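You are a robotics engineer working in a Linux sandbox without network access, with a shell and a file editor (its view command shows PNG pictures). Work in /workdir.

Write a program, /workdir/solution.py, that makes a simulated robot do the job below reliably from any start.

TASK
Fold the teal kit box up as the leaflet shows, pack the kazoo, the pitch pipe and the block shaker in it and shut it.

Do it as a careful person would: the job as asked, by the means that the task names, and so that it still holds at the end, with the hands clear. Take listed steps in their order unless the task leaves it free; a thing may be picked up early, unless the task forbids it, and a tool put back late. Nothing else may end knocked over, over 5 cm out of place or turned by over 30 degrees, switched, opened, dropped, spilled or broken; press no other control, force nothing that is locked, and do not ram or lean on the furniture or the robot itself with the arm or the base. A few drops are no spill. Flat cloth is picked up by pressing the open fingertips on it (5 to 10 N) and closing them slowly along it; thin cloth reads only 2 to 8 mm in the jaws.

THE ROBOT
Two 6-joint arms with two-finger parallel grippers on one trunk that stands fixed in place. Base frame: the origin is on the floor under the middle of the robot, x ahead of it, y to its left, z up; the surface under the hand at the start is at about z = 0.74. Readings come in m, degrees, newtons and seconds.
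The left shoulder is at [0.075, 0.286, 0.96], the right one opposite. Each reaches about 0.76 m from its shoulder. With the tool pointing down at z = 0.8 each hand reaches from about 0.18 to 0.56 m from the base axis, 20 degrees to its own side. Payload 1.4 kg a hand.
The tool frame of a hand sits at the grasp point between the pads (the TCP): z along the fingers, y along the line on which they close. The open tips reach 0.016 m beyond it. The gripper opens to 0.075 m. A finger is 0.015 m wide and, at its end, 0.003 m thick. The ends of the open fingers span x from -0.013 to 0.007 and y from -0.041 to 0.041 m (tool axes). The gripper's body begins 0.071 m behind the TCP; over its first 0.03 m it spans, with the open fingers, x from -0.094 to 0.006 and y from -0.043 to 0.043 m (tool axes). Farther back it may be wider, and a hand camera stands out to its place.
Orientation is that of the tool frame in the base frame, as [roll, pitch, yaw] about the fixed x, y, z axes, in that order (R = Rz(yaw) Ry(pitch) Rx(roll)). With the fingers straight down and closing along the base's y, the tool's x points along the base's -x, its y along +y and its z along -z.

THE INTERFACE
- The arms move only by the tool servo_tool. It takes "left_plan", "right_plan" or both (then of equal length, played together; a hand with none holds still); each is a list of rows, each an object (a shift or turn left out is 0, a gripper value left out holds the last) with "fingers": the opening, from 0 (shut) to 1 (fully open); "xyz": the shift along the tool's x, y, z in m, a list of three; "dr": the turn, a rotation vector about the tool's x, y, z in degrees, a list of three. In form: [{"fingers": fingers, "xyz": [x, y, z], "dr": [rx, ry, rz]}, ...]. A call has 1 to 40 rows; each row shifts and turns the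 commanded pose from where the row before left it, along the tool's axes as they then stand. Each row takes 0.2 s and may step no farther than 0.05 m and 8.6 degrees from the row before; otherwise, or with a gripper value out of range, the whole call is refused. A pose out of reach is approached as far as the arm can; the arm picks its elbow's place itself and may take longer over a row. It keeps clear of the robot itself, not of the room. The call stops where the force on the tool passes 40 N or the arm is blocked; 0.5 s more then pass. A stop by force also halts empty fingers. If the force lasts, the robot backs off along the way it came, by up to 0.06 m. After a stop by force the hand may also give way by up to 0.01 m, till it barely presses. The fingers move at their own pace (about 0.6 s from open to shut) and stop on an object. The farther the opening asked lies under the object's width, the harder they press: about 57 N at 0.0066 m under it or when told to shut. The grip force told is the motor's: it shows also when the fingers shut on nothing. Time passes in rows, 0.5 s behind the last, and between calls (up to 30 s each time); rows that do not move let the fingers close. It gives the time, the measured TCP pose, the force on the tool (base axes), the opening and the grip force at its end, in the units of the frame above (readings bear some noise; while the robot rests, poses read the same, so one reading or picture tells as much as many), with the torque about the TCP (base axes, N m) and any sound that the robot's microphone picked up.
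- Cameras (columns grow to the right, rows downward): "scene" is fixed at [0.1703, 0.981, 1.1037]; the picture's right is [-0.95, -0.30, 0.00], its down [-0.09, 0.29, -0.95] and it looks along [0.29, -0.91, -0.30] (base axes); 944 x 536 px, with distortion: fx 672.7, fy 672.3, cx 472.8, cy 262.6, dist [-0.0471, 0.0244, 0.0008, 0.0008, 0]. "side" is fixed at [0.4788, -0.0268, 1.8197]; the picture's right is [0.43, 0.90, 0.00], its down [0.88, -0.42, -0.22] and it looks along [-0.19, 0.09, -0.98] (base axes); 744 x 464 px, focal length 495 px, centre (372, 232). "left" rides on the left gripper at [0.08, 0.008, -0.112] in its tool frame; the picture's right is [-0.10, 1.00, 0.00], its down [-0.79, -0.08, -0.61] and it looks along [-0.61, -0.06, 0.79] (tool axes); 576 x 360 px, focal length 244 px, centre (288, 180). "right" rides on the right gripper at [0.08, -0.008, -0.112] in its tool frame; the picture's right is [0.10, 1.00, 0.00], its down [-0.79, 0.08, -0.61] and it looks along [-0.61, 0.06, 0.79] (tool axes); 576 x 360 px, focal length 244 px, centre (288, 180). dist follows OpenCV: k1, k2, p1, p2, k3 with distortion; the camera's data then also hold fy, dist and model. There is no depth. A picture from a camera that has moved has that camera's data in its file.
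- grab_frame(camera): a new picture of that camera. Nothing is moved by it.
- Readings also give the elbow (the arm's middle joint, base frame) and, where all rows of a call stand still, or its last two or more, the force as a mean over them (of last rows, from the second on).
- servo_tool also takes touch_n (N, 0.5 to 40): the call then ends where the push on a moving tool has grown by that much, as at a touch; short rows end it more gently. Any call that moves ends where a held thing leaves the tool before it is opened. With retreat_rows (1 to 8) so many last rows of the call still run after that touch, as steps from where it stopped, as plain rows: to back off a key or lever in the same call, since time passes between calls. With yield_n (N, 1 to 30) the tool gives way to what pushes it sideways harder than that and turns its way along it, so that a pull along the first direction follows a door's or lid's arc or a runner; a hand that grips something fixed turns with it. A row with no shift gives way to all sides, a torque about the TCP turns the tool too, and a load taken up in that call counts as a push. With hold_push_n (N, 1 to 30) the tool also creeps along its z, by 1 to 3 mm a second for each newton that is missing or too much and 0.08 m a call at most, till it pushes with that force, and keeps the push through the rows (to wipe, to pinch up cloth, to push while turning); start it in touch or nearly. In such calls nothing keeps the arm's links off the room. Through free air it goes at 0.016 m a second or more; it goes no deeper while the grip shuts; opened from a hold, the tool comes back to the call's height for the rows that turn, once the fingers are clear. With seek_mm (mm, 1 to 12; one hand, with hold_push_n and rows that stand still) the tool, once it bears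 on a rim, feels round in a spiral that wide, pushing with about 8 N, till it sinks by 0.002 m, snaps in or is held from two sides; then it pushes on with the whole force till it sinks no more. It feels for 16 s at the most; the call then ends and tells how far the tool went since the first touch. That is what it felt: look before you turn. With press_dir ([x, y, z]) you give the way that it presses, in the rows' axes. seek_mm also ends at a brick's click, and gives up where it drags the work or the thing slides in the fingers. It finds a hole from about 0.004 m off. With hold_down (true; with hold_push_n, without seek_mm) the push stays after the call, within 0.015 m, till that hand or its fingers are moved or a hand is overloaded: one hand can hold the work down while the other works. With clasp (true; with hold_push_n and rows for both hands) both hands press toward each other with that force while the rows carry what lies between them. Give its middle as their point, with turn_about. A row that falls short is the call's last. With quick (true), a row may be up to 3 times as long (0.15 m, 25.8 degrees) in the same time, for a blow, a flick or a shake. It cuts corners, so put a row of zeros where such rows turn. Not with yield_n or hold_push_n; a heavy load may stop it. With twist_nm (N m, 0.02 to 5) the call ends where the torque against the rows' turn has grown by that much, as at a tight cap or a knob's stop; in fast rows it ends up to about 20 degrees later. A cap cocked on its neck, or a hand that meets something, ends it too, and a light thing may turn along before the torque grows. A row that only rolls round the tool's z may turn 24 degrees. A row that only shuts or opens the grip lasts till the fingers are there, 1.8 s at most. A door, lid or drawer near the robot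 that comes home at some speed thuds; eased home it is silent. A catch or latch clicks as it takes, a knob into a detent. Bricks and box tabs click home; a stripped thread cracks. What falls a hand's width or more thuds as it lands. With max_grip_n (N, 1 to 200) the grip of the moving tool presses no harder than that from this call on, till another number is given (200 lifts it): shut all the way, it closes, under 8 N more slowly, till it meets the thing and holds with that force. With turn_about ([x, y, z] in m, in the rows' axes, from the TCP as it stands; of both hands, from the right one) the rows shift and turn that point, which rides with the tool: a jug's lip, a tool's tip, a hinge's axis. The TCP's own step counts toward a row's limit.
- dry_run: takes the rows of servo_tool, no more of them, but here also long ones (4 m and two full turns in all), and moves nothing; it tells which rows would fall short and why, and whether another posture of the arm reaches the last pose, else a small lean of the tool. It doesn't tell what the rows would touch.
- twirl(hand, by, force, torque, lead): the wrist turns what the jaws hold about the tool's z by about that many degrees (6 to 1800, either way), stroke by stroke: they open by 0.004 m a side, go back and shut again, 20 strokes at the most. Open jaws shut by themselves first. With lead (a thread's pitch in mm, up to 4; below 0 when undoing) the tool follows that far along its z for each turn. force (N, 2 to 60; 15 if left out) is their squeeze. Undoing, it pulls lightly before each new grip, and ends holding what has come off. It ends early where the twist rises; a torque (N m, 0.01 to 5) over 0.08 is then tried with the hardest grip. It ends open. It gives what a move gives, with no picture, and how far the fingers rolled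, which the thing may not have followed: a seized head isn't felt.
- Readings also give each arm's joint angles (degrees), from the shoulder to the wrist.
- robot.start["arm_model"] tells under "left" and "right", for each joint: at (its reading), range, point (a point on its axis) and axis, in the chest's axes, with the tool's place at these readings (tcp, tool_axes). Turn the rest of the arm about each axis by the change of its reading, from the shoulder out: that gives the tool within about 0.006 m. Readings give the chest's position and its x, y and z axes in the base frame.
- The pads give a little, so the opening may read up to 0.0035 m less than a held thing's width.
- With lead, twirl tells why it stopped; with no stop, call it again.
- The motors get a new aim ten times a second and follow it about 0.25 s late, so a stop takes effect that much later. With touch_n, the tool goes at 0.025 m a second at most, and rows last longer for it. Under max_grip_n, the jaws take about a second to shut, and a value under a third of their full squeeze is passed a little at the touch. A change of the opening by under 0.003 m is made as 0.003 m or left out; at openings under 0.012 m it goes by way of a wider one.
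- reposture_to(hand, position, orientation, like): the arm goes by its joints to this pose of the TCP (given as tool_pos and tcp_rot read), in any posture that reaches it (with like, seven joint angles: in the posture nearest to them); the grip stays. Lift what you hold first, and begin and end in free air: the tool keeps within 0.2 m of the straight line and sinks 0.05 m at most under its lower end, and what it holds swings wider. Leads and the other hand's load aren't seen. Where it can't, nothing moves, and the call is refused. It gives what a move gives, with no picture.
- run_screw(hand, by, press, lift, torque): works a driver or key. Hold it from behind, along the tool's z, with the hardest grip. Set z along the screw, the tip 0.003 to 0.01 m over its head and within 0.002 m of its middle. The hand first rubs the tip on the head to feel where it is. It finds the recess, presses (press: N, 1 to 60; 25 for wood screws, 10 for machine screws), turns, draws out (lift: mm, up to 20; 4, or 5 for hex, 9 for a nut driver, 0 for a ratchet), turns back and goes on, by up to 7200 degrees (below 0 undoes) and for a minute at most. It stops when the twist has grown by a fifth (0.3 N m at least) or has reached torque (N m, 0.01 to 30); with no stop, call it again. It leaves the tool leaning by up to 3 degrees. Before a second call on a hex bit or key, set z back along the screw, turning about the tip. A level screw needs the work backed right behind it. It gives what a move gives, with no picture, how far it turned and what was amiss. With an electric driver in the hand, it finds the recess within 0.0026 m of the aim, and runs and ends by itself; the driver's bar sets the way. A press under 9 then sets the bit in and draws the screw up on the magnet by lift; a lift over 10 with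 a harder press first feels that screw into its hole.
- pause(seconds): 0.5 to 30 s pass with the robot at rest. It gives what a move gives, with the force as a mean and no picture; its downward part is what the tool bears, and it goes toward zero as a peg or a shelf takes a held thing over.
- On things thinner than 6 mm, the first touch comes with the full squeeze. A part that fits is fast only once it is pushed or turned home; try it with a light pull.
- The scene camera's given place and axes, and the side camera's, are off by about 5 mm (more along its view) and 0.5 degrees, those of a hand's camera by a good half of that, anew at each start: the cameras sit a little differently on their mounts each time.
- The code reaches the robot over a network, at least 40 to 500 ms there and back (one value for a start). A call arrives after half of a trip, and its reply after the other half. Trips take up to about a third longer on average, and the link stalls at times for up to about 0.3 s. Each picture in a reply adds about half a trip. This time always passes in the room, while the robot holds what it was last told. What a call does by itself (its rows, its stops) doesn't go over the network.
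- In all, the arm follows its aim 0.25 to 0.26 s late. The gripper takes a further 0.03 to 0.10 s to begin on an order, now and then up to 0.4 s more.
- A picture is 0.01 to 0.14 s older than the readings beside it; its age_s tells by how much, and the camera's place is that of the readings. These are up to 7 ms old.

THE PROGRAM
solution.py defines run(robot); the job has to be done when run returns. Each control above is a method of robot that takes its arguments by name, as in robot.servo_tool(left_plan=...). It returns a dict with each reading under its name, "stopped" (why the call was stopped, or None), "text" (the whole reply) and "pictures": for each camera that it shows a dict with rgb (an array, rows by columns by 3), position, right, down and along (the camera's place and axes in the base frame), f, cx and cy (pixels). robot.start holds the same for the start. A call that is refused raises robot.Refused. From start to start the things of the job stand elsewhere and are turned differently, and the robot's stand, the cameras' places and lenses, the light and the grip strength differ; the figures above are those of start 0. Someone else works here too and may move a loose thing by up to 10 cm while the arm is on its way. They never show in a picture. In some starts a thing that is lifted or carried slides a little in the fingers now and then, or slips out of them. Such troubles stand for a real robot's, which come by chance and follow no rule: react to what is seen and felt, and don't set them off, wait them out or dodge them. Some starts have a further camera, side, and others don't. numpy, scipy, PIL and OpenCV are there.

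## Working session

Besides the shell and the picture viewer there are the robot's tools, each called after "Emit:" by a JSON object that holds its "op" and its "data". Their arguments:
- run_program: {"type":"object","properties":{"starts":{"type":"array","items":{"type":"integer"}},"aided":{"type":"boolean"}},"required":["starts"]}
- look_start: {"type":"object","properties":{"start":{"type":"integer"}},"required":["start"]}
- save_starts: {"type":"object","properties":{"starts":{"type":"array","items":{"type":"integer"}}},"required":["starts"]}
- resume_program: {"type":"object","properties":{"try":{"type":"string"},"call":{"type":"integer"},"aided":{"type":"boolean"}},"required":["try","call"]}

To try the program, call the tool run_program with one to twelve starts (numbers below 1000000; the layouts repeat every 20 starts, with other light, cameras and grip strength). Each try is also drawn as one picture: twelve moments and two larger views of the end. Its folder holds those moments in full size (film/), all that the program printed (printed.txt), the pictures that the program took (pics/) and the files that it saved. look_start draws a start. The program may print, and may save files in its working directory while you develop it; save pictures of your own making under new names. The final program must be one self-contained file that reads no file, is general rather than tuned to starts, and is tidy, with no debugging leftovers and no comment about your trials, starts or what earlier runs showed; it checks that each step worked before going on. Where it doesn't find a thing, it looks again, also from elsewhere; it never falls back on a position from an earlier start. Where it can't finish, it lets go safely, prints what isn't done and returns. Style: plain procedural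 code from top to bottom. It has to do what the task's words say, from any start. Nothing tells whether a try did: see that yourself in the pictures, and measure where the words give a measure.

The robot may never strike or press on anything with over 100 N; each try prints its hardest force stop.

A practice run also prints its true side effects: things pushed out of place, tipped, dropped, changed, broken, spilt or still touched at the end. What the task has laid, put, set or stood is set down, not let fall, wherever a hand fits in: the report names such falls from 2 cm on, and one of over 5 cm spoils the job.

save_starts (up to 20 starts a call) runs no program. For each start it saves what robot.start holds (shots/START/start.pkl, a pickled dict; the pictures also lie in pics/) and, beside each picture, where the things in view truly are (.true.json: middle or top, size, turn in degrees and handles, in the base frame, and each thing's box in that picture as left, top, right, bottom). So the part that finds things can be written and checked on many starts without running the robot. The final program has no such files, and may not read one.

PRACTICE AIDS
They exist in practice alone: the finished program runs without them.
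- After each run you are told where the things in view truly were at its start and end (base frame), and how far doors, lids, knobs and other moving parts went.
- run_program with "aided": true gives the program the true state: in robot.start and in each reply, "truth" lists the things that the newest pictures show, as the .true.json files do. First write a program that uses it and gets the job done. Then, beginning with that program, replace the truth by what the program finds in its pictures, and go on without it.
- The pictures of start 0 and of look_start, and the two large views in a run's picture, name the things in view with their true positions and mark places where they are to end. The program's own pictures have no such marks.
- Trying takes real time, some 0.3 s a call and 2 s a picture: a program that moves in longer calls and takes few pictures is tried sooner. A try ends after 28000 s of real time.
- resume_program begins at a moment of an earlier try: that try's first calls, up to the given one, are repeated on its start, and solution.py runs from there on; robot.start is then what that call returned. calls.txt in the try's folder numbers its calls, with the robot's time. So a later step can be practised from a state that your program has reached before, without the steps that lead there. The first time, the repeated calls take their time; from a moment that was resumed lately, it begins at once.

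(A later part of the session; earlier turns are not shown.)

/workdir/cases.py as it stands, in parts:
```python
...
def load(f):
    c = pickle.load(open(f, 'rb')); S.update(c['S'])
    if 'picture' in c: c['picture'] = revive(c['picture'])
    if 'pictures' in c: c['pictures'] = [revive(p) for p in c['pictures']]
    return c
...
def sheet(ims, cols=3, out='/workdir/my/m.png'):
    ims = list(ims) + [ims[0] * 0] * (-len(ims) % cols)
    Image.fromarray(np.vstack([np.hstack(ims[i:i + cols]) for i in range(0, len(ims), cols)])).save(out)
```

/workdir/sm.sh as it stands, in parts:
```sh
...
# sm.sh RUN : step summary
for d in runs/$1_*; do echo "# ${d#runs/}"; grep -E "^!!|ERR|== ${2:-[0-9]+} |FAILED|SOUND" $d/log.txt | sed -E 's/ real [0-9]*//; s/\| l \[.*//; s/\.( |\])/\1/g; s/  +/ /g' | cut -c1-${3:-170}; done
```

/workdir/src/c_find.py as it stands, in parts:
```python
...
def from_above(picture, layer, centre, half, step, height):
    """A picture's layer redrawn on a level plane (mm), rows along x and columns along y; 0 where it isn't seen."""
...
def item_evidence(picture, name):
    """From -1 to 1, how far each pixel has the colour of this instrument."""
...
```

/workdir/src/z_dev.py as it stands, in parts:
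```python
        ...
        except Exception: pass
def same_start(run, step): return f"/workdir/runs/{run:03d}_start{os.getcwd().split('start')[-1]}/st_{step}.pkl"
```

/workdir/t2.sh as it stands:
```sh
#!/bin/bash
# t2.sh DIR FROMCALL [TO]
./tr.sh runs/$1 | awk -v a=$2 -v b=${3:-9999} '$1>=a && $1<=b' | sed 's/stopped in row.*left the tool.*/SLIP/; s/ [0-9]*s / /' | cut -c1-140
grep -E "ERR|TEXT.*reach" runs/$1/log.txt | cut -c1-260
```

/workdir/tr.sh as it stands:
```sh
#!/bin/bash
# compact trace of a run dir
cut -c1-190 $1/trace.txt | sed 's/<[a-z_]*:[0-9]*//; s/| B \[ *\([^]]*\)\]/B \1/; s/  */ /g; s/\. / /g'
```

Emit:
{"op": "run_program", "data": {"starts": [0,3,8,12,16,5], "aided": true}}

```text
start 0: the program ran to its end; ended at 1758 s after 686 calls; force stops 0; side effects: none; picture: runs/087_start0/film.png
truly, at the start (base frame, m): teal kit box middle [0.45, 0.16, 0.741], turned -3.0 degrees; kazoo middle [0.48, -0.272, 0.753], turned -97.0 degrees; teal kit box inside top [0.45, 0.161, 0.743], turned -3.0 degrees; pitch pipe middle [0.27, -0.079, 0.749], turned 146.0 degrees; block shaker middle [0.498, -0.082, 0.755], turned 129.0 degrees; teal kit box left front ear middle [0.341, 0.053, 0.741], turned to -0.0 degrees (shut 90.0, open 0.0); teal kit box left side middle [0.346, 0.164, 0.741], turned to 0.0 degrees (shut 90.0, open 0.0); teal kit box front wall middle [0.445, 0.051, 0.741], turned to -0.0 degrees (shut 90.0, open 0.0); teal kit box wall top middle [0.444, 0.025, 0.741], turned to -0.0 degrees (shut 90.0, open 0.0); teal kit box inner wall middle [0.442, -0.001, 0.741], turned to 0.0 degrees (shut 90.0, open 0.0); teal kit box left back ear middle [0.351, 0.273, 0.741], turned to 0.0 degrees (shut 90.0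, open 0.0); teal kit box back wall middle [0.455, 0.269, 0.741], turned to -0.0 degrees (shut 90.0, open 0.0); teal kit box right front ear middle [0.549, 0.043, 0.741], turned to -0.0 degrees (shut 90.0, open 0.0); blue patch lead middle [0.315, -0.457, 0.743]; teal kit box right side middle [0.554, 0.155, 0.741], turned to 0.0 degrees (shut 90.0, open 0.0); yellow patch lead middle [0.395, -0.457, 0.743]
truly, at the end (base frame, m): teal kit box middle [0.338, 0.047, 0.741], turned -1.0 degrees; kazoo middle [0.48, -0.272, 0.753], turned -97.0 degrees; teal kit box inside top [0.338, 0.049, 0.743], turned -1.0 degrees; pitch pipe middle [0.361, 0.024, 0.752], turned -172.0 degrees; block shaker middle [0.442, -0.187, 0.755], turned -172.0 degrees; teal kit box lid flap middle [0.342, 0.299, 0.888], turned to 47.8 degrees (shut 90.0, open 0.0); teal kit box left lid wing middle [0.265, 0.226, 0.835], turned to 94.2 degrees (shut 90.0, open 0.0); blue patch lead middle [0.315, -0.457, 0.743]; teal kit box lid middle [0.341, 0.233, 0.82], turned to 0.0 degrees (shut 90.0, open 0.0); yellow patch lead middle [0.395, -0.457, 0.743]; teal kit box right lid wing middle [0.418, 0.224, 0.835], turned to 91.2 degrees (shut 90.0, open 0.0); blue patch plug middle [0.295, -0.562, 0.747], turned 111.0 degrees; blue patch plug middle [0.335, -0.562, 0.747], turned 12.0 degrees; yellow patch plug middle [0.375, -0.562, 0.747], turned 171.0 degrees; yellow patch plug middle [0.415, -0.562, 0.747], turned 14.0 degrees; red patch lead middle [0.475, -0.457, 0.743]
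truly, parts that move: teal kit box left front ear turns from 90 (shut) to 0 (open) degrees: -0 at the start, -1.1 to 137.6 on the way, 89.6 at the end; teal kit box left side turns from 90 (shut) to 0 (open) degrees: 0 at the start, 0 to 134.7 on the way, 88.7 at the end; teal kit box front wall turns from 90 (shut) to 0 (open) degrees: -0 at the start, -0.1 to 90.7 on the way, 89.4 at the end; teal kit box wall top turns from 90 (shut) to 0 (open) degrees: -0 at the start, -1.7 to 81.2 on the way, 80 at the end; teal kit box inner wall turns from 90 (shut) to 0 (open) degrees: 0 at the start, 0 to 123.7 on the way, 98.9 at the end; teal kit box left back ear turns from 90 (shut) to 0 (open) degrees: 0 at the start, -1 to 147.1 on the way, 87.8 at the end; teal kit box back wall turns from 90 (shut) to 0 (open) degrees: -0 at the start, -0.1 to 82.4 on the way, 38.2 at the end; teal kit box right front ear turns from 90 (shut) to 0 (open) degrees: -0 at the start, -0.1 to 145.6 on the way, 89.6 at the end

start 3: the program ran to its end; ended at 1953 s after 779 calls; force stops 0; side effects: none; picture: runs/087_start3/film.png
truly, at the start (base frame, m): teal kit box middle [0.302, 0.08, 0.741], turned 4.0 degrees; kazoo middle [0.207, -0.195, 0.753], turned -138.0 degrees; teal kit box inside top [0.302, 0.082, 0.743], turned 4.0 degrees; pitch pipe middle [0.566, -0.137, 0.749], turned -70.0 degrees; block shaker middle [0.337, -0.183, 0.755], turned -142.0 degrees; teal kit box left side middle [0.199, 0.072, 0.741], turned to 0.0 degrees (shut 90.0, open 0.0); teal kit box inner wall middle [0.315, -0.08, 0.741], turned to 0.0 degrees (shut 90.0, open 0.0); teal kit box front wall middle [0.311, -0.029, 0.741], turned to -0.0 degrees (shut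 90.0, open 0.0); teal kit box left front ear middle [0.207, -0.039, 0.741], turned to -0.0 degrees (shut 90.0, open 0.0); teal kit box wall top middle [0.313, -0.055, 0.741], turned to -0.0 degrees (shut 90.0, open 0.0); teal kit box back wall middle [0.294, 0.189, 0.741], turned to -0.0 degrees (shut 90.0, open 0.0); teal kit box left back ear middle [0.191, 0.181, 0.741], turned to 0.0 degrees (shut 90.0, open 0.0); teal kit box right side middle [0.406, 0.088, 0.741], turned to 0.0 degrees (shut 90.0, open 0.0); teal kit box right front ear middle [0.415, -0.023, 0.741], turned to -0.0 degrees (shut 90.0, open 0.0); teal kit box right back ear middle [0.398, 0.196, 0.741], turned to 0.0 degrees (shut 90.0, open 0.0); teal kit box lid middle [0.286, 0.293, 0.741], turned to 0.0 degrees (shut 90.0, open 0.0)
truly, at the end (base frame, m): teal kit box middle [0.31, 0.137, 0.741], turned -39.0 degrees; kazoo middle [0.29, 0.17, 0.756], turned -129.0 degrees; teal kit box inside top [0.312, 0.138, 0.743], turned -39.0 degrees; pitch pipe middle [0.318, 0.111, 0.752], turned -37.0 degrees; block shaker middle [0.337, -0.183, 0.755], turned -142.0 degrees; teal kit box left lid wing middle [0.373, 0.335, 0.818], turned to 88.7 degrees (shut 90.0, open 0.0); teal kit box lid flap middle [0.485, 0.349, 0.857], turned to 48.3 degrees (shut 90.0, open 0.0); yellow patch lead middle [0.295, -0.507, 0.743]; red patch lead middle [0.375, -0.507, 0.743]; teal kit box lid middle [0.436, 0.29, 0.802], turned to -1.6 degrees (shut 90.0, open 0.0); blue patch lead middle [0.215, -0.507, 0.743]; teal kit box left back ear middle [0.321, 0.239, 0.765], turned to 85.9 degrees (shut 90.0, open 0.0); yellow patch lead middle [0.455, -0.507, 0.743]; yellow patch plug middle [0.315, -0.612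, 0.747], turned 14.0 degrees; yellow patch plug middle [0.275, -0.612, 0.747], turned 171.0 degrees; red patch plug middle [0.355, -0.612, 0.747], turned 128.0 degrees
truly, parts that move: teal kit box left side turns from 90 (shut) to 0 (open) degrees: 0 at the start, 0 to 133.8 on the way, 88.7 at the end; teal kit box inner wall turns from 90 (shut) to 0 (open) degrees: 0 at the start, 0 to 123.6 on the way, 99.5 at the end; teal kit box front wall turns from 90 (shut) to 0 (open) degrees: -0 at the start, -0.1 to 90.7 on the way, 89.5 at the end; teal kit box left front ear turns from 90 (shut) to 0 (open) degrees: -0 at the start, -0 to 142.1 on the way, 89.6 at the end; teal kit box wall top turns from 90 (shut) to 0 (open) degrees: -0 at the start, -1.7 to 79.9 on the way, 79.4 at the end; teal kit box back wall turns from 90 (shut) to 0 (open) degrees: -0 at the start, -0.1 to 82.3 on the way, 29.3 at the end; teal kit box left back ear turns from 90 (shut) to 0 (open) degrees: 0 at the start, 0 to 145 on the way, 85.9 at the end; teal kit box right side turns from 90 (shut) to 0 (open) degrees: 0 at the start, 0 to 134.3 on the way, 89.4 at the end

start 8: the program ran to its end; ended at 2351 s after 828 calls; force stops 0; side effects: none; picture: runs/087_start8/film.png
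truly, at the start (base frame, m): teal kit box middle [0.433, 0.174, 0.741], turned -3.0 degrees; kazoo middle [0.333, -0.059, 0.753], turned 142.0 degrees; teal kit box inside top [0.433, 0.176, 0.743], turned -3.0 degrees; pitch pipe middle [0.452, -0.118, 0.749], turned -1.0 degrees; block shaker middle [0.588, -0.124, 0.755], turned -3.0 degrees; teal kit box left side middle [0.329, 0.18, 0.741], turned to 0.0 degrees (shut 90.0, open 0.0); teal kit box left back ear middle [0.335, 0.288, 0.741], turned to 0.0 degrees (shut 90.0, open 0.0); teal kit box back wall middle [0.439, 0.284, 0.741], turned to -0.0 degrees (shut 90.0, open 0.0); teal kit box inner wall middle [0.425, 0.014, 0.741], turned to 0.0 degrees (shut 90.0, open 0.0); teal kit box left front ear middle [0.323, 0.068, 0.741], turned to -0.0 degrees (shut 90.0, open 0.0); teal kit box wall top middle [0.426, 0.039, 0.741], turned to -0.0 degrees (shut 90.0, open 0.0); teal kit box left lid wing middle [0.35, 0.395, 0.741], turned to 0.0 degrees (shut 90.0, open 0.0); teal kit box front wall middle [0.427, 0.065, 0.741], turned to -0.0 degrees (shut 90.0, open 0.0); teal kit box lid middle [0.444, 0.387, 0.741], turned to 0.0 degrees (shut 90.0, open 0.0); teal kit box right side middle [0.537, 0.169, 0.741], turned to 0.0 degrees (shut 90.0, open 0.0); teal kit box right back ear middle [0.543, 0.277, 0.741], turned to 0.0 degrees (shut 90.0, open 0.0)
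truly, at the end (base frame, m): teal kit box middle [0.375, 0.049, 0.741], turned -3.0 degrees; kazoo middle [0.338, 0.057, 0.756], turned -92.0 degrees; teal kit box inside top [0.375, 0.051, 0.743], turned -3.0 degrees; pitch pipe middle [0.397, 0.024, 0.752], turned 60.0 degrees; block shaker middle [0.588, -0.124, 0.755], turned -3.0 degrees; teal kit box lid flap middle [0.388, 0.302, 0.887], turned to 46.2 degrees (shut 90.0, open 0.0); teal kit box left lid wing middle [0.307, 0.231, 0.835], turned to 89.3 degrees (shut 90.0, open 0.0); teal kit box lid middle [0.384, 0.236, 0.819], turned to -0.0 degrees (shut 90.0, open 0.0); blue patch lead middle [0.366, -0.457, 0.743]; teal kit box right lid wing middle [0.461, 0.224, 0.835], turned to 88.5 degrees (shut 90.0, open 0.0); yellow patch lead middle [0.445, -0.456, 0.743]; blue patch plug middle [0.345, -0.562, 0.747], turned 111.0 degrees; blue patch plug middle [0.385, -0.562, 0.747], turned 12.0 degrees; yellow patch plug middle [0.425, -0.562, 0.747], turned 171.0 degrees; yellow patch plug middle [0.465, -0.562, 0.747], turned 14.0 degrees; red patch lead middle [0.525, -0.457, 0.743]
truly, parts that move: teal kit box left side turns from 90 (shut) to 0 (open) degrees: 0 at the start, 0 to 133.1 on the way, 88.7 at the end; teal kit box left back ear turns from 90 (shut) to 0 (open) degrees: 0 at the start, -0.1 to 144.8 on the way, 86.4 at the end; teal kit box back wall turns from 90 (shut) to 0 (open) degrees: -0 at the start, -0.1 to 81.8 on the way, 37.7 at the end; teal kit box inner wall turns from 90 (shut) to 0 (open) degrees: 0 at the start, -5.2 to 123.7 on the way, 98 at the end; teal kit box left front ear turns from 90 (shut) to 0 (open) degrees: -0 at the start, -0 to 141.7 on the way, 89.6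 at the end; teal kit box wall top turns from 90 (shut) to 0 (open) degrees: -0 at the start, -0.2 to 81.8 on the way, 81 at the end; teal kit box left lid wing turns from 90 (shut) to 0 (open) degrees: 0 at the start, 0 to 150.1 on the way, 89.3 at the end; teal kit box front wall turns from 90 (shut) to 0 (open) degrees: -0 at the start, -1.3 to 90.7 on the way, 89.4 at the end

start 12: the program ran to its end; ended at 1998 s after 799 calls; force stops 0; side effects: none; picture: runs/087_start12/film.png
truly, at the start (base frame, m): teal kit box middle [0.36, 0.215, 0.741], turned 21.0 degrees; kazoo middle [0.305, -0.216, 0.753], turned 131.0 degrees; teal kit box inside top [0.36, 0.216, 0.743], turned 21.0 degrees; pitch pipe middle [0.376, -0.081, 0.749], turned 48.0 degrees; block shaker middle [0.485, -0.054, 0.755], turned -6.0 degrees; teal kit box left side middle [0.263, 0.177, 0.741], turned to 0.0 degrees (shut 90.0, open 0.0); teal kit box left front ear middle [0.304, 0.073, 0.741], turned to -0.0 degrees (shut 90.0, open 0.0); teal kit box front wall middle [0.4, 0.113, 0.741], turned to -0.0 degrees (shut 90.0, open 0.0); teal kit box wall top middle [0.41, 0.089, 0.741], turned to -0.0 degrees (shut 90.0, open 0.0); teal kit box inner wall middle [0.419, 0.065, 0.741], turned to 0.0 degrees (shut 90.0, open 0.0); teal kit box left back ear middle [0.224, 0.278, 0.741], turned to 0.0 degrees (shut 90.0, open 0.0); teal kit box back wall middle [0.321, 0.316, 0.741], turned to -0.0 degrees (shut 90.0, open 0.0); yellow patch lead middle [0.395, -0.407, 0.743]; blue patch lead middle [0.315, -0.407, 0.743]; teal kit box right side middle [0.458, 0.252, 0.741], turned to 0.0 degrees (shut 90.0, open 0.0); teal kit box right front ear middle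 [0.498, 0.148, 0.741], turned to -0.0 degrees (shut 90.0, open 0.0)
truly, at the end (base frame, m): teal kit box middle [0.362, 0.044, 0.741], turned 0.0 degrees; kazoo middle [0.324, 0.049, 0.756], turned -91.0 degrees; teal kit box inside top [0.362, 0.046, 0.743], turned 0.0 degrees; pitch pipe middle [0.384, 0.027, 0.752], turned 86.0 degrees; block shaker middle [0.372, -0.295, 0.755], turned 6.0 degrees; teal kit box lid flap middle [0.361, 0.295, 0.888], turned to 48.5 degrees (shut 90.0, open 0.0); blue patch lead middle [0.315, -0.407, 0.743]; teal kit box left lid wing middle [0.285, 0.222, 0.835], turned to 93.0 degrees (shut 90.0, open 0.0); teal kit box lid middle [0.361, 0.23, 0.82], turned to 0.0 degrees (shut 90.0, open 0.0); blue patch plug middle [0.295, -0.512, 0.747], turned 111.0 degrees; blue patch plug middle [0.335, -0.512, 0.747], turned 12.0 degrees; yellow patch lead middle [0.395, -0.407, 0.743]; yellow patch plug middle [0.375, -0.512, 0.747], turned 171.0 degrees; teal kit box right lid wing middle [0.438, 0.222, 0.835], turned to 90.9 degrees (shut 90.0, open 0.0); yellow patch plug middle [0.415, -0.512, 0.747], turned 14.0 degrees; red patch plug middle [0.455, -0.512, 0.747], turned 128.0 degrees
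truly, parts that move: teal kit box left side turns from 90 (shut) to 0 (open) degrees: 0 at the start, 0 to 133.8 on the way, 88.7 at the end; teal kit box left front ear turns from 90 (shut) to 0 (open) degrees: -0 at the start, -0 to 141.7 on the way, 89.6 at the end; teal kit box front wall turns from 90 (shut) to 0 (open) degrees: -0 at the start, -0.1 to 90.6 on the way, 89.4 at the end; teal kit box wall top turns from 90 (shut) to 0 (open) degrees: -0 at the start, -1.9 to 81 on the way, 80 at the end; teal kit box inner wall turns from 90 (shut) to 0 (open) degrees: 0 at the start, 0 to 126.1 on the way, 99 at the end; teal kit box left back ear turns from 90 (shut) to 0 (open) degrees: 0 at the start, -0.9 to 146.1 on the way, 87.2 at the end; teal kit box back wall turns from 90 (shut) to 0 (open) degrees: -0 at the start, -0.1 to 82.8 on the way, 38.3 at the end; teal kit box right side turns from 90 (shut) to 0 (open) degrees: 0 at the start, 0 to 126.8 on the way, 89.3 at the end

start 16: the program ran to its end; ended at 1783 s after 918 calls; force stops 1, the hardest at 40 N; side effects: none; picture: runs/087_start16/film.png
truly, at the start (base frame, m): teal kit box middle [0.302, 0.129, 0.741], turned 3.0 degrees; kazoo middle [0.296, -0.254, 0.753], turned 32.0 degrees; teal kit box inside top [0.302, 0.131, 0.743], turned 3.0 degrees; pitch pipe middle [0.2, -0.14, 0.749], turned -154.0 degrees; block shaker middle [0.425, -0.207, 0.755], turned 19.0 degrees; teal kit box front wall middle [0.308, 0.02, 0.741], turned to -0.0 degrees (shut 90.0, open 0.0); teal kit box wall top middle [0.309, -0.006, 0.741], turned to -0.0 degrees (shut 90.0, open 0.0); teal kit box left front ear middle [0.204, 0.012, 0.741], turned to -0.0 degrees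 (shut 90.0, open 0.0); teal kit box inner wall middle [0.311, -0.031, 0.741], turned to 0.0 degrees (shut 90.0, open 0.0); teal kit box left side middle [0.198, 0.123, 0.741], turned to 0.0 degrees (shut 90.0, open 0.0); teal kit box right front ear middle [0.412, 0.023, 0.741], turned to -0.0 degrees (shut 90.0, open 0.0); teal kit box right side middle [0.406, 0.135, 0.741], turned to 0.0 degrees (shut 90.0, open 0.0); teal kit box back wall middle [0.296, 0.238, 0.741], turned to -0.0 degrees (shut 90.0, open 0.0); teal kit box left back ear middle [0.192, 0.232, 0.741], turned to 0.0 degrees (shut 90.0, open 0.0); teal kit box right back ear middle [0.4, 0.243, 0.741], turned to 0.0 degrees (shut 90.0, open 0.0); leaflet middle [0.566, 0.144, 0.873], turned -85.0 degrees
truly, at the end (base frame, m): teal kit box middle [0.357, 0.051, 0.741], turned 0.0 degrees; kazoo middle [0.296, -0.254, 0.753], turned 32.0 degrees; teal kit box inside top [0.357, 0.053, 0.743], turned 0.0 degrees; pitch pipe middle [0.2, -0.14, 0.749], turned -154.0 degrees; block shaker middle [0.425, -0.207, 0.755], turned 19.0 degrees; teal kit box lid flap middle [0.357, 0.304, 0.887], turned to 46.8 degrees (shut 90.0, open 0.0); teal kit box left lid wing middle [0.281, 0.23, 0.835], turned to 92.7 degrees (shut 90.0, open 0.0); teal kit box lid middle [0.357, 0.238, 0.819], turned to -0.0 degrees (shut 90.0, open 0.0); yellow patch lead middle [0.295, -0.507, 0.743]; red patch lead middle [0.375, -0.507, 0.743]; teal kit box right lid wing middle [0.434, 0.23, 0.835], turned to 90.1 degrees (shut 90.0, open 0.0); blue patch lead middle [0.215, -0.507, 0.743]; yellow patch lead middle [0.455, -0.507, 0.743]; yellow patch plug middle [0.315, -0.612, 0.747], turned 14.0 degrees; red patch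 plug middle [0.355, -0.612, 0.747], turned 128.0 degrees; yellow patch plug middle [0.275, -0.612, 0.747], turned 171.0 degrees
truly, parts that move: teal kit box front wall turns from 90 (shut) to 0 (open) degrees: -0 at the start, -0.1 to 90.7 on the way, 89.5 at the end; teal kit box wall top turns from 90 (shut) to 0 (open) degrees: -0 at the start, -0.2 to 79.8 on the way, 79.4 at the end; teal kit box left front ear turns from 90 (shut) to 0 (open) degrees: -0 at the start, -1.1 to 138.6 on the way, 89.6 at the end; teal kit box inner wall turns from 90 (shut) to 0 (open) degrees: 0 at the start, -1.5 to 123.7 on the way, 99.5 at the end; teal kit box left side turns from 90 (shut) to 0 (open) degrees: 0 at the start, 0 to 134.8 on the way, 88.7 at the end; teal kit box right front ear turns from 90 (shut) to 0 (open) degrees: -0 at the start, -0 to 144.6 on the way, 89.6 at the end; teal kit box right side turns from 90 (shut) to 0 (open) degrees: 0 at the start, 0 to 127.1 on the way, 89.9 at the end; teal kit box back wall turns from 90 (shut) to 0 (open) degrees: -0 at the start, -0.1 to 81.9 on the way, 37.7 at the end

start 5: the program ran to its end; ended at 1950 s after 733 calls; force stops 0; side effects: none; picture: runs/087_start5/film.png
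truly, at the start (base frame, m): teal kit box middle [0.29, 0.202, 0.741], turned 29.0 degrees; kazoo middle [0.502, -0.173, 0.753], turned -157.0 degrees; teal kit box inside top [0.289, 0.204, 0.743], turned 29.0 degrees; pitch pipe middle [0.234, -0.122, 0.749], turned 150.0 degrees; block shaker middle [0.548, -0.045, 0.755], turned -26.0 degrees; teal kit box front wall middle [0.343, 0.106, 0.741], turned to -0.0 degrees (shut 90.0, open 0.0); teal kit box wall top middle [0.355, 0.084, 0.741], turned to -0.0 degrees (shut 90.0, open 0.0); teal kit box left front ear middle [0.253, 0.054, 0.741], turned to -0.0 degrees (shut 90.0, open 0.0); teal kit box left side middle [0.199, 0.152, 0.741], turned to 0.0 degrees (shut 90.0, open 0.0); teal kit box inner wall middle [0.368, 0.061, 0.741], turned to 0.0 degrees (shut 90.0, open 0.0); teal kit box right front ear middle [0.435, 0.155, 0.741], turned to -0.0 degrees (shut 90.0, open 0.0); teal kit box right side middle [0.381, 0.252, 0.741], turned to 0.0 degrees (shut 90.0, open 0.0); teal kit box back wall middle [0.237, 0.298, 0.741], turned to -0.0 degrees (shut 90.0, open 0.0); teal kit box left back ear middle [0.147, 0.247, 0.741], turned to 0.0 degrees (shut 90.0, open 0.0); teal kit box right back ear middle [0.329, 0.348, 0.741], turned to 0.0 degrees (shut 90.0, open 0.0); yellow patch lead middle [0.345, -0.407, 0.743]
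truly, at the end (base frame, m): teal kit box middle [0.353, 0.053, 0.741], turned 0.0 degrees; kazoo middle [0.317, 0.06, 0.756], turned -90.0 degrees; teal kit box inside top [0.353, 0.055, 0.743], turned 0.0 degrees; pitch pipe middle [0.375, 0.029, 0.752], turned -168.0 degrees; block shaker middle [0.548, -0.045, 0.755], turned -26.0 degrees; teal kit box lid flap middle [0.355, 0.307, 0.885], turned to 48.8 degrees (shut 90.0, open 0.0); yellow patch lead middle [0.345, -0.407, 0.743]; teal kit box left lid wing middle [0.278, 0.233, 0.833], turned to 93.0 degrees (shut 90.0, open 0.0); blue patch lead middle [0.265, -0.407, 0.743]; teal kit box lid middle [0.354, 0.241, 0.818], turned to 0.0 degrees (shut 90.0, open 0.0); yellow patch plug middle [0.325, -0.512, 0.747], turned 171.0 degrees; blue patch plug middle [0.285, -0.512, 0.747], turned 12.0 degrees; yellow patch plug middle [0.365, -0.512, 0.747], turned 14.0 degrees; red patch lead middle [0.425, -0.407, 0.743]; blue patch plug middle [0.245, -0.512, 0.747], turned 111.0 degrees; red patch plug middle [0.405, -0.512, 0.747], turned 128.0 degrees
truly, parts that move: teal kit box front wall turns from 90 (shut) to 0 (open) degrees: -0 at the start, -0.1 to 90.6 on the way, 89.4 at the end; teal kit box wall top turns from 90 (shut) to 0 (open) degrees: -0 at the start, -1.6 to 82.4 on the way, 82 at the end; teal kit box left front ear turns from 90 (shut) to 0 (open) degrees: -0 at the start, -0.4 to 140.9 on the way, 89.6 at the end; teal kit box left side turns from 90 (shut) to 0 (open) degrees: 0 at the start, 0 to 134.3 on the way, 88.7 at the end; teal kit box inner wall turns from 90 (shut) to 0 (open) degrees: 0 at the start, 0 to 131.7 on the way, 97 at the end; teal kit box right front ear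 turns from 90 (shut) to 0 (open) degrees: -0 at the start, -0 to 146.5 on the way, 89.6 at the end; teal kit box right side turns from 90 (shut) to 0 (open) degrees: 0 at the start, 0 to 133.7 on the way, 89.6 at the end; teal kit box back wall turns from 90 (shut) to 0 (open) degrees: -0 at the start, -0.1 to 80.4 on the way, 37 at the end
```

```bash
cd /workdir && cp -r src my/src_v9 && for d in runs/087_*; do echo "# $d"; grep -E "^!!|ERR|resume (9|10) " $d/log.txt | cut -c1-120; done
```

```text
# runs/087_start0
   resume 9 at 529
   resume 10 at 554
!! Trying to pack the instruments: the right hand cannot reach [0.501, -0.302, 0.818].
!! Trying to pack the instruments: the right hand cannot reach [0.501, -0.302, 0.818].
!! Trying to pack the instruments: the right hand cannot reach [0.501, -0.302, 0.818].
!! Trying to pack the instruments: the right hand cannot reach [0.505, -0.299, 0.818].
!! Not done: pack the instruments; shut the lid.
# runs/087_start12
   resume 9 at 612
   resume 10 at 633
!! Trying to pack the instruments: the kazoo is not to be found.
!! Trying to pack the instruments: the kazoo is not to be found.
!! Trying to pack the instruments: the kazoo is not to be found.
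!! Trying to pack the instruments: the kazoo is not to be found.
!! Not done: pack the instruments; shut the lid.
# runs/087_start16
!! Trying to fold the sides up: a move was cut short (stopped in row 13 (left hand): the force on the tool passed its li
   resume 9 at 656
   resume 10 at 676
!! Trying to pack the instruments: the pitch pipe is out of reach.
!! Trying to pack the instruments: the pitch pipe is out of reach.
!! Trying to pack the instruments: the pitch pipe is out of reach.
!! Trying to pack the instruments: the pitch pipe is out of reach.
!! Not done: pack the instruments; shut the lid.
# runs/087_start3
   resume 9 at 567
   resume 10 at 596
!! Trying to pack the instruments: the fingers missed the pitch pipe.
!! Trying to pack the instruments: the kazoo is not to be found.
!! Trying to pack the instruments: the kazoo is not to be found.
!! Trying to pack the instruments: the kazoo is not to be found.
!! Not done: pack the instruments; shut the lid.
# runs/087_start5
   resume 9 at 524
   resume 10 at 544
!! Trying to pack the instruments: the kazoo is not to be found.
!! Trying to pack the instruments: the kazoo is not to be found.
!! Trying to pack the instruments: the kazoo is not to be found.
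!! Trying to pack the instruments: the kazoo is not to be found.
!! Not done: pack the instruments; shut the lid.
# runs/087_start8
!! Trying to crease the inner wall: the box has slid from its place.
   resume 9 at 642
   resume 10 at 666
!! Trying to pack the instruments: the kazoo is not to be found.
!! Trying to pack the instruments: the kazoo is not to be found.
!! Trying to pack the instruments: the kazoo is not to be found.
!! Trying to pack the instruments: the kazoo is not to be found.
!! Not done: pack the instruments; shut the lid.
```

```bash
cd /workdir && for s in 12 0; do echo "# $s"; sed -n '/== 10 /,$p' runs/087_start$s/log.txt | sed -E 's/  +/ /g' | cut -c1-130 | head -32; done
```

```text
# 12
[632 1732s real 2482] == 10 raise_back_wall | nS89 nFE90 FW89 WT80 IW99 nBE87 BW38 fS89 fFE90 fBE89 fW91 nW93 LF48 | box [362. 44.
 resume 10 at 633
 636 fit r ok 73/81 d[-1. -1. -0.] box [356. 54. 2.] err [-6. 10. 2.]
 641 spot pitch n1 [ 398.5 -195.5 0. ] true [ 397. -201. 15. 9. 0.]
 655 fit r ok 107/112 d[-0. -2. 0.] box [356. 55. 2.] err [-6. 11. 2.]
 666 fit r ok 70/83 d[ 0. 1. -0.] box [356. 55. 2.] err [-6. 11. 2.]
 666 spot pitch n1 [378.6 41.5 0. ] true [384. 27. 86. 12. 0.]
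 671 spot kazoo n1 [ 310.5 -211. 135. ] true [ 305. -216. 131. 13. 0.]
 684 fit r ok 81/100 d[-0. -1. -1.] box [355. 55. 2.] err [-7. 11. 2.]
 692 fit r ok 71/95 d[-1. 2. 0.] box [357. 53. 1.] err [-5. 9. 1.]
 692 spot pitch n1 [379.8 40.5 0. ] true [384. 27. 86. 12. 0.]
 692 spot kazoo n1 None true [324. 49. 89. 16. 0.]
 694 spot kazoo n1 None true [324. 49. 89. 16. 0.]
 699 spot kazoo n2 None true [324. 49. 89. 16. 0.]
 701 spot kazoo n3 None true [324. 49. 89. 16. 0.]
 703 spot kazoo n4 None true [324. 49. 89. 16. 0.]
 706 spot kazoo n5 None true [324. 49. 89. 16. 0.]
 709 spot kazoo n6 None true [324. 49. 89. 16. 0.]
!! Trying to pack the instruments: the kazoo is not to be found.
[709 1853s real 2596] FAILED | nS89 nFE90 FW89 WT80 IW99 nBE87 BW38 fS89 fFE90 fBE89 fW91 nW93 LF48 | box [362. 44. 0.] | l [-26.5
 721 fit r ok 72/88 d[ 1. -1. 0.] box [355. 54. 2.] err [-7. 10. 2.]
 721 spot pitch n1 [378.3 41.1 0. ] true [384. 27. 86. 12. 0.]
 721 spot kazoo n1 None true [324. 49. 89. 16. 0.]
 726 spot kazoo n2 None true [324. 49. 89. 16. 0.]
 728 spot kazoo n3 None true [324. 49. 89. 16. 0.]
 730 spot kazoo n4 None true [324. 49. 89. 16. 0.]
 733 spot kazoo n5 None true [324. 49. 89. 16. 0.]
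 736 spot kazoo n6 None true [324. 49. 89. 16. 0.]
!! Trying to pack the instruments: the kazoo is not to be found.
[736 1898s real 2633] FAILED | nS89 nFE90 FW89 WT80 IW99 nBE87 BW38 fS89 fFE90 fBE89 fW91 nW93 LF48 | box [362. 44. 0.] | l [-23. 
 748 fit r ok 78/91 d[ 1. -0. 0.] box [356. 55. 1.] err [-6. 11. 1.]
 748 spot pitch n1 [378.5 41.6 0. ] true [384. 27. 86. 12. 0.]
# 0
[553 1532s real 2168] == 10 raise_back_wall | nFE90 nS89 FW89 WT80 IW99 nBE88 BW38 fFE90 fS89 nW94 fBE86 fW91 LF48 | box [338. 47.
 resume 10 at 554
 557 fit r ok 63/75 d[-1. -1. -1.] box [353. 49. -1.] err [15. 2. 0.]
 562 spot pitch n1 [ 375. -203. 0.] true [ 361. -200. 115. 9. 0.]
 567 spot pitch n1 [ 375. -203. 0.] true [ 361. -200. 115. 9. 0.]
 580 fit r ok 61/74 d[ 0. -1. -0.] box [353. 49. -1.] err [15. 2. 0.]
 589 fit r ok 59/81 d[-0. 1. -1.] box [353. 49. -1.] err [15. 2. 0.]
 589 spot pitch n1 [376.3 29.6 0. ] true [361. 24. 8. 12. 0.]
 591 spot kazoo n1 None true [ 480. -272. 83. 13. 0.]
 596 spot kazoo n2 [ 489. -277. 81.] true [ 480. -272. 83. 13. 0.]
 598 spot kazoo n1 None true [ 480. -272. 83. 13. 0.]
 603 spot kazoo n2 [ 489. -277. 81.] true [ 480. -272. 83. 13. 0.]
!! Trying to pack the instruments: the right hand cannot reach [0.501, -0.302, 0.818].
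[603 1607s real 2234] FAILED | nFE90 nS89 FW89 WT80 IW99 nBE88 BW38 fFE90 fS89 nW94 fBE86 fW91 LF48 | box [338. 47. -1.] | l [-38.
 614 fit r ok 65/82 d[-0. -1. -1.] box [353. 49. -1.] err [15. 2. 0.]
 614 spot pitch n1 [376.3 30.1 0. ] true [361. 24. 8. 12. 0.]
 616 spot kazoo n1 None true [ 480. -272. 83. 13. 0.]
 621 spot kazoo n2 [ 489. -277. 90.] true [ 480. -272. 83. 13. 0.]
 623 spot kazoo n1 None true [ 480. -272. 83. 13. 0.]
 628 spot kazoo n2 [ 489. -277. 81.] true [ 480. -272. 83. 13. 0.]
!! Trying to pack the instruments: the right hand cannot reach [0.501, -0.302, 0.818].
[628 1655s real 2273] FAILED | nFE90 nS89 FW89 WT80 IW99 nBE88 BW38 fFE90 fS89 nW94 fBE86 fW91 LF48 | box [338. 47. -1.] | l [-38.
 639 fit r ok 68/78 d[ 0. 0. -0.] box [353. 49. -1.] err [15. 2. 0.]
 639 spot pitch n1 [376.2 29.7 0. ] true [361. 24. 8. 12. 0.]
 641 spot kazoo n1 None true [ 480. -272. 83. 13. 0.]
 646 spot kazoo n2 [ 489. -277. 81.] true [ 480. -272. 83. 13. 0.]
 648 spot kazoo n1 None true [ 480. -272. 83. 13. 0.]
 653 spot kazoo n2 [ 489. -277. 81.] true [ 480. -272. 83. 13. 0.]
!! Trying to pack the instruments: the right hand cannot reach [0.501, -0.302, 0.818].
[653 1701s real 2310] FAILED | nFE90 nS89 FW89 WT80 IW99 nBE88 BW38 fFE90 fS89 nW94 fBE86 fW91 LF48 | box [338. 47. -1.] | l [-38.
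 664 fit r ok 66/79 d[ 0. -0. -0.] box [353. 49. -1.] err [15. 2. 0.]
 664 spot pitch n1 [376.2 30. 0. ] true [361. 24. 8. 12. 0.]
```

```bash
cd /workdir && python3 - <<'E'
exec(open('/workdir/cases.py').read())
ims=[]
for pat,name in (('087_start12/c/spot_692_*','kazoo'),('087_start0/c/spot_591_*','kazoo'),('087_start12/c/spot_671_*','kazoo')):
    for f in glob.glob('/workdir/runs/'+pat):
        c=load(f)
        if c['name']==name:
            p=c['pictures'][0]; e=item_evidence(p,name)*p['usable']
            ims+=[p['rgb'],np.repeat(((e+1)*127).astype(np.uint8)[...,None],3,2)]
sheet(ims,2)
E
```

```text
(no output)
```

View /workdir/my/m.png

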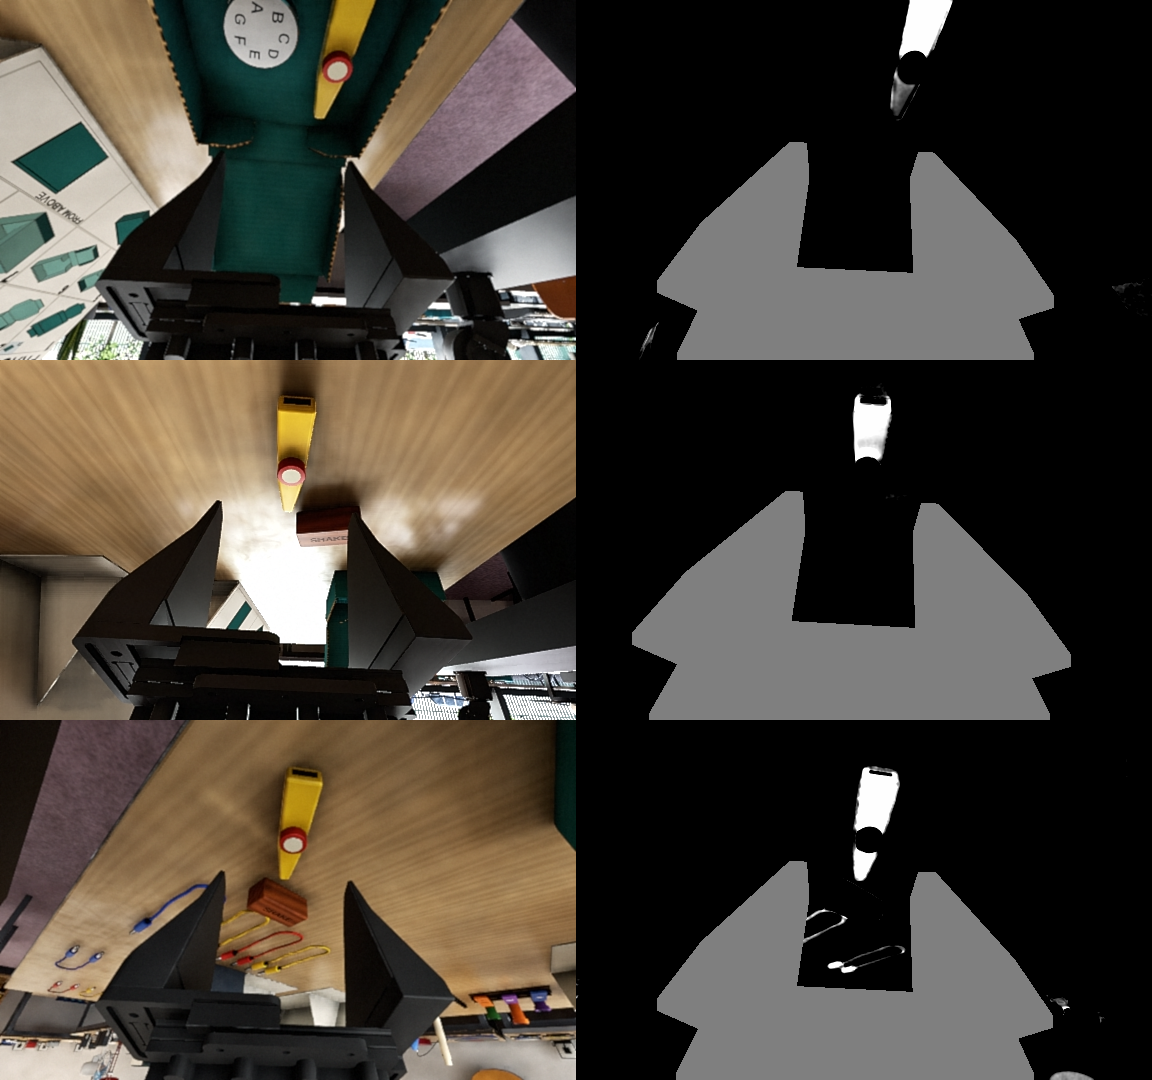

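```bash
cd /workdir && ./t2.sh 087_start3 596 690 | grep -v "dry " | awk '{print}' | cut -c1-125 | sed -n '1,200p' | awk 'NR<=14 || /B \[/' | head -70; grep -A3 -B6 "force on the tool" runs/087_start16/log.txt | cut -c1-170 | head -12
```

```text
597 travel:227 | B 337 64 -2 | l[-50.7 356.6 240.1] g29.9/0 F[ 1 -1 -2.] 
598 travel:227 | B 337 64 -2 | r[ 1.1 9.6 109.3] g75.1/0 F[-3 -5 -1.] 
600 travel:227 | B 337 64 -2 | r[42.1 44.6 78.2] g75.1/0 F[-6 -8 -1.] 
602 take:1329 | B 337 64 -2 | r[64 59.5 36.9] g75.1/0 F[1 1 0.] 
603 take:1331 | BW31 fBE83 L-1 B 339 75 -5 | r[72.3 80 29.1] g75.1/0 F[-1 -1 4.] 
604 close_on:307 | BW27 fS90 B 323 86 -9 | r[73.4 69.6 7.3] g30.6/0 F[4 4 0.] 
605 close_on:307 | BW29 B 310 136 -40 | r[72.5 69.3 6.1] g2.3/50 F[-4 -5 1.] 
606 close_on:307 | B 310 137 -40 | r[73.5 68.9 6.1] g2.5/21 F[2 2 2.] 
608 insist:256 | B 310 137 -40 | r[73.6 68.9 6.1] g22.5/0 F[ 1 1 -0.] 
609 insist:256 | B 310 137 -40 | r[ 73.6 66.1 118.2] g22.5/0 F[3 4 0.] 
610 travel:227 | B 310 137 -40 | r[ -8.5 -482 240.2] g0.0/34 F[ 3 -0 0.] 
611 insist:256 | B 310 137 -40 | l[-51 357.4 242.5] g0.0/31 F[ 1 0 -1.] 
613 insist:256 | B 310 137 -40 | l[-51 357.4 242.5] g0.0/31 F[ 1 0 -0.] 
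614 travel:227 | B 310 137 -40 | l[-51.1 356.8 242.7] g0.0/32 F[ 0 0 -1.] 
  91 fit l ok 132/148 d[ 2. -0.  0.] fS74/75(n56) box [320.  98.   1.] err [ 4. -2. -1.]
  98 fit l ok 172/191 d[ 1. -2. -0.]  box [320. 101.   2.] err [ 4. -0. -0.]
  115 fit l ok 178/202 d[-1.  1. -0.]  box [347.  99.   0.] err [ 4. -1. -1.]
  122 fit l ok 114/140 d[-1.  4.  0.] nS33/0(n46) box [347.  95.   1.] err [ 4. -5. -0.]
     pinch nS i27 g75 F17 A0 | i26 g69 F20 A0 | i27 g45 F19 A5 | i26 g25 F20 A5 | i26 g25 F19 A5 | i26 g16 F18 A5 bias 0
  137 fit l ok 132/135 d[-1.  0.  0.] nS4/5(n64) box [348.  96.   1.] err [ 5. -4. -0.]
   TEXT stops so far: 1, the hardest at 40 N / stopped in row 13 (left hand): the force on the tool passed its limit at 40 N (the readings are from after the stop); the c
     pinch nS i23 g74 F16 A5 | i23 g68 F17 A5 | i23 g67 F22 A17 bias 0
!! Trying to fold the sides up: a move was cut short (stopped in row 13 (left hand): the force on the tool passed its limit at 40 N (the readings are from after the stop)
[145 324s real 412] FAILED | nS15 fS75 | box [343. 100.   1.] | l [-93.1   3.9  16.6] g55.9 | r [  -4.  -137.7   -1.3] g0.0
  155 fit l ok 187/214 d[-1. -4.  0.]  box [349.  99.   0.] err [ 5. -2. -1.]
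  162 fit l ok 135/138 d[-1.  4.  0.] nS12/15(n65) box [349.  95.   1.] err [ 5. -6. -0.]
```

```bash
cd /workdir && python3 - <<'E'
exec(open('/workdir/cases.py').read())
ims=[]
for pat,name in (('087_start3/c/spot_599_*','pitch pipe'),):
    for f in glob.glob('/workdir/runs/'+pat):
        c=load(f)
        if c['name']==name:
            p=c['pictures'][0]; e=item_evidence(p,name)*p['usable']
            ims+=[p['rgb'],np.repeat(((e+1)*127).astype(np.uint8)[...,None],3,2)]
c=load(glob.glob('/workdir/runs/087_start12/c/spot_671_*')[0]); p=c['pictures'][0]
im=np.dstack([from_above(p,p['rgb'][...,k].astype(np.float32),(310.5,-211),90,0.25,12) for k in range(3)]).astype(np.uint8)
im=cv2.warpAffine(im,cv2.getRotationMatrix2D((360,360),-(132-90),1),(721,721))[180:540,72:648]
ims.append(im)
f=[f for f in sorted(glob.glob('/workdir/runs/087_start8/c/spot_*')) if pickle.load(open(f,'rb'))['args'][1]==130][-1]
ims.append(load(f)['pictures'][0]['rgb'])
sheet(ims,2)
E
```

```text
(no output)
```

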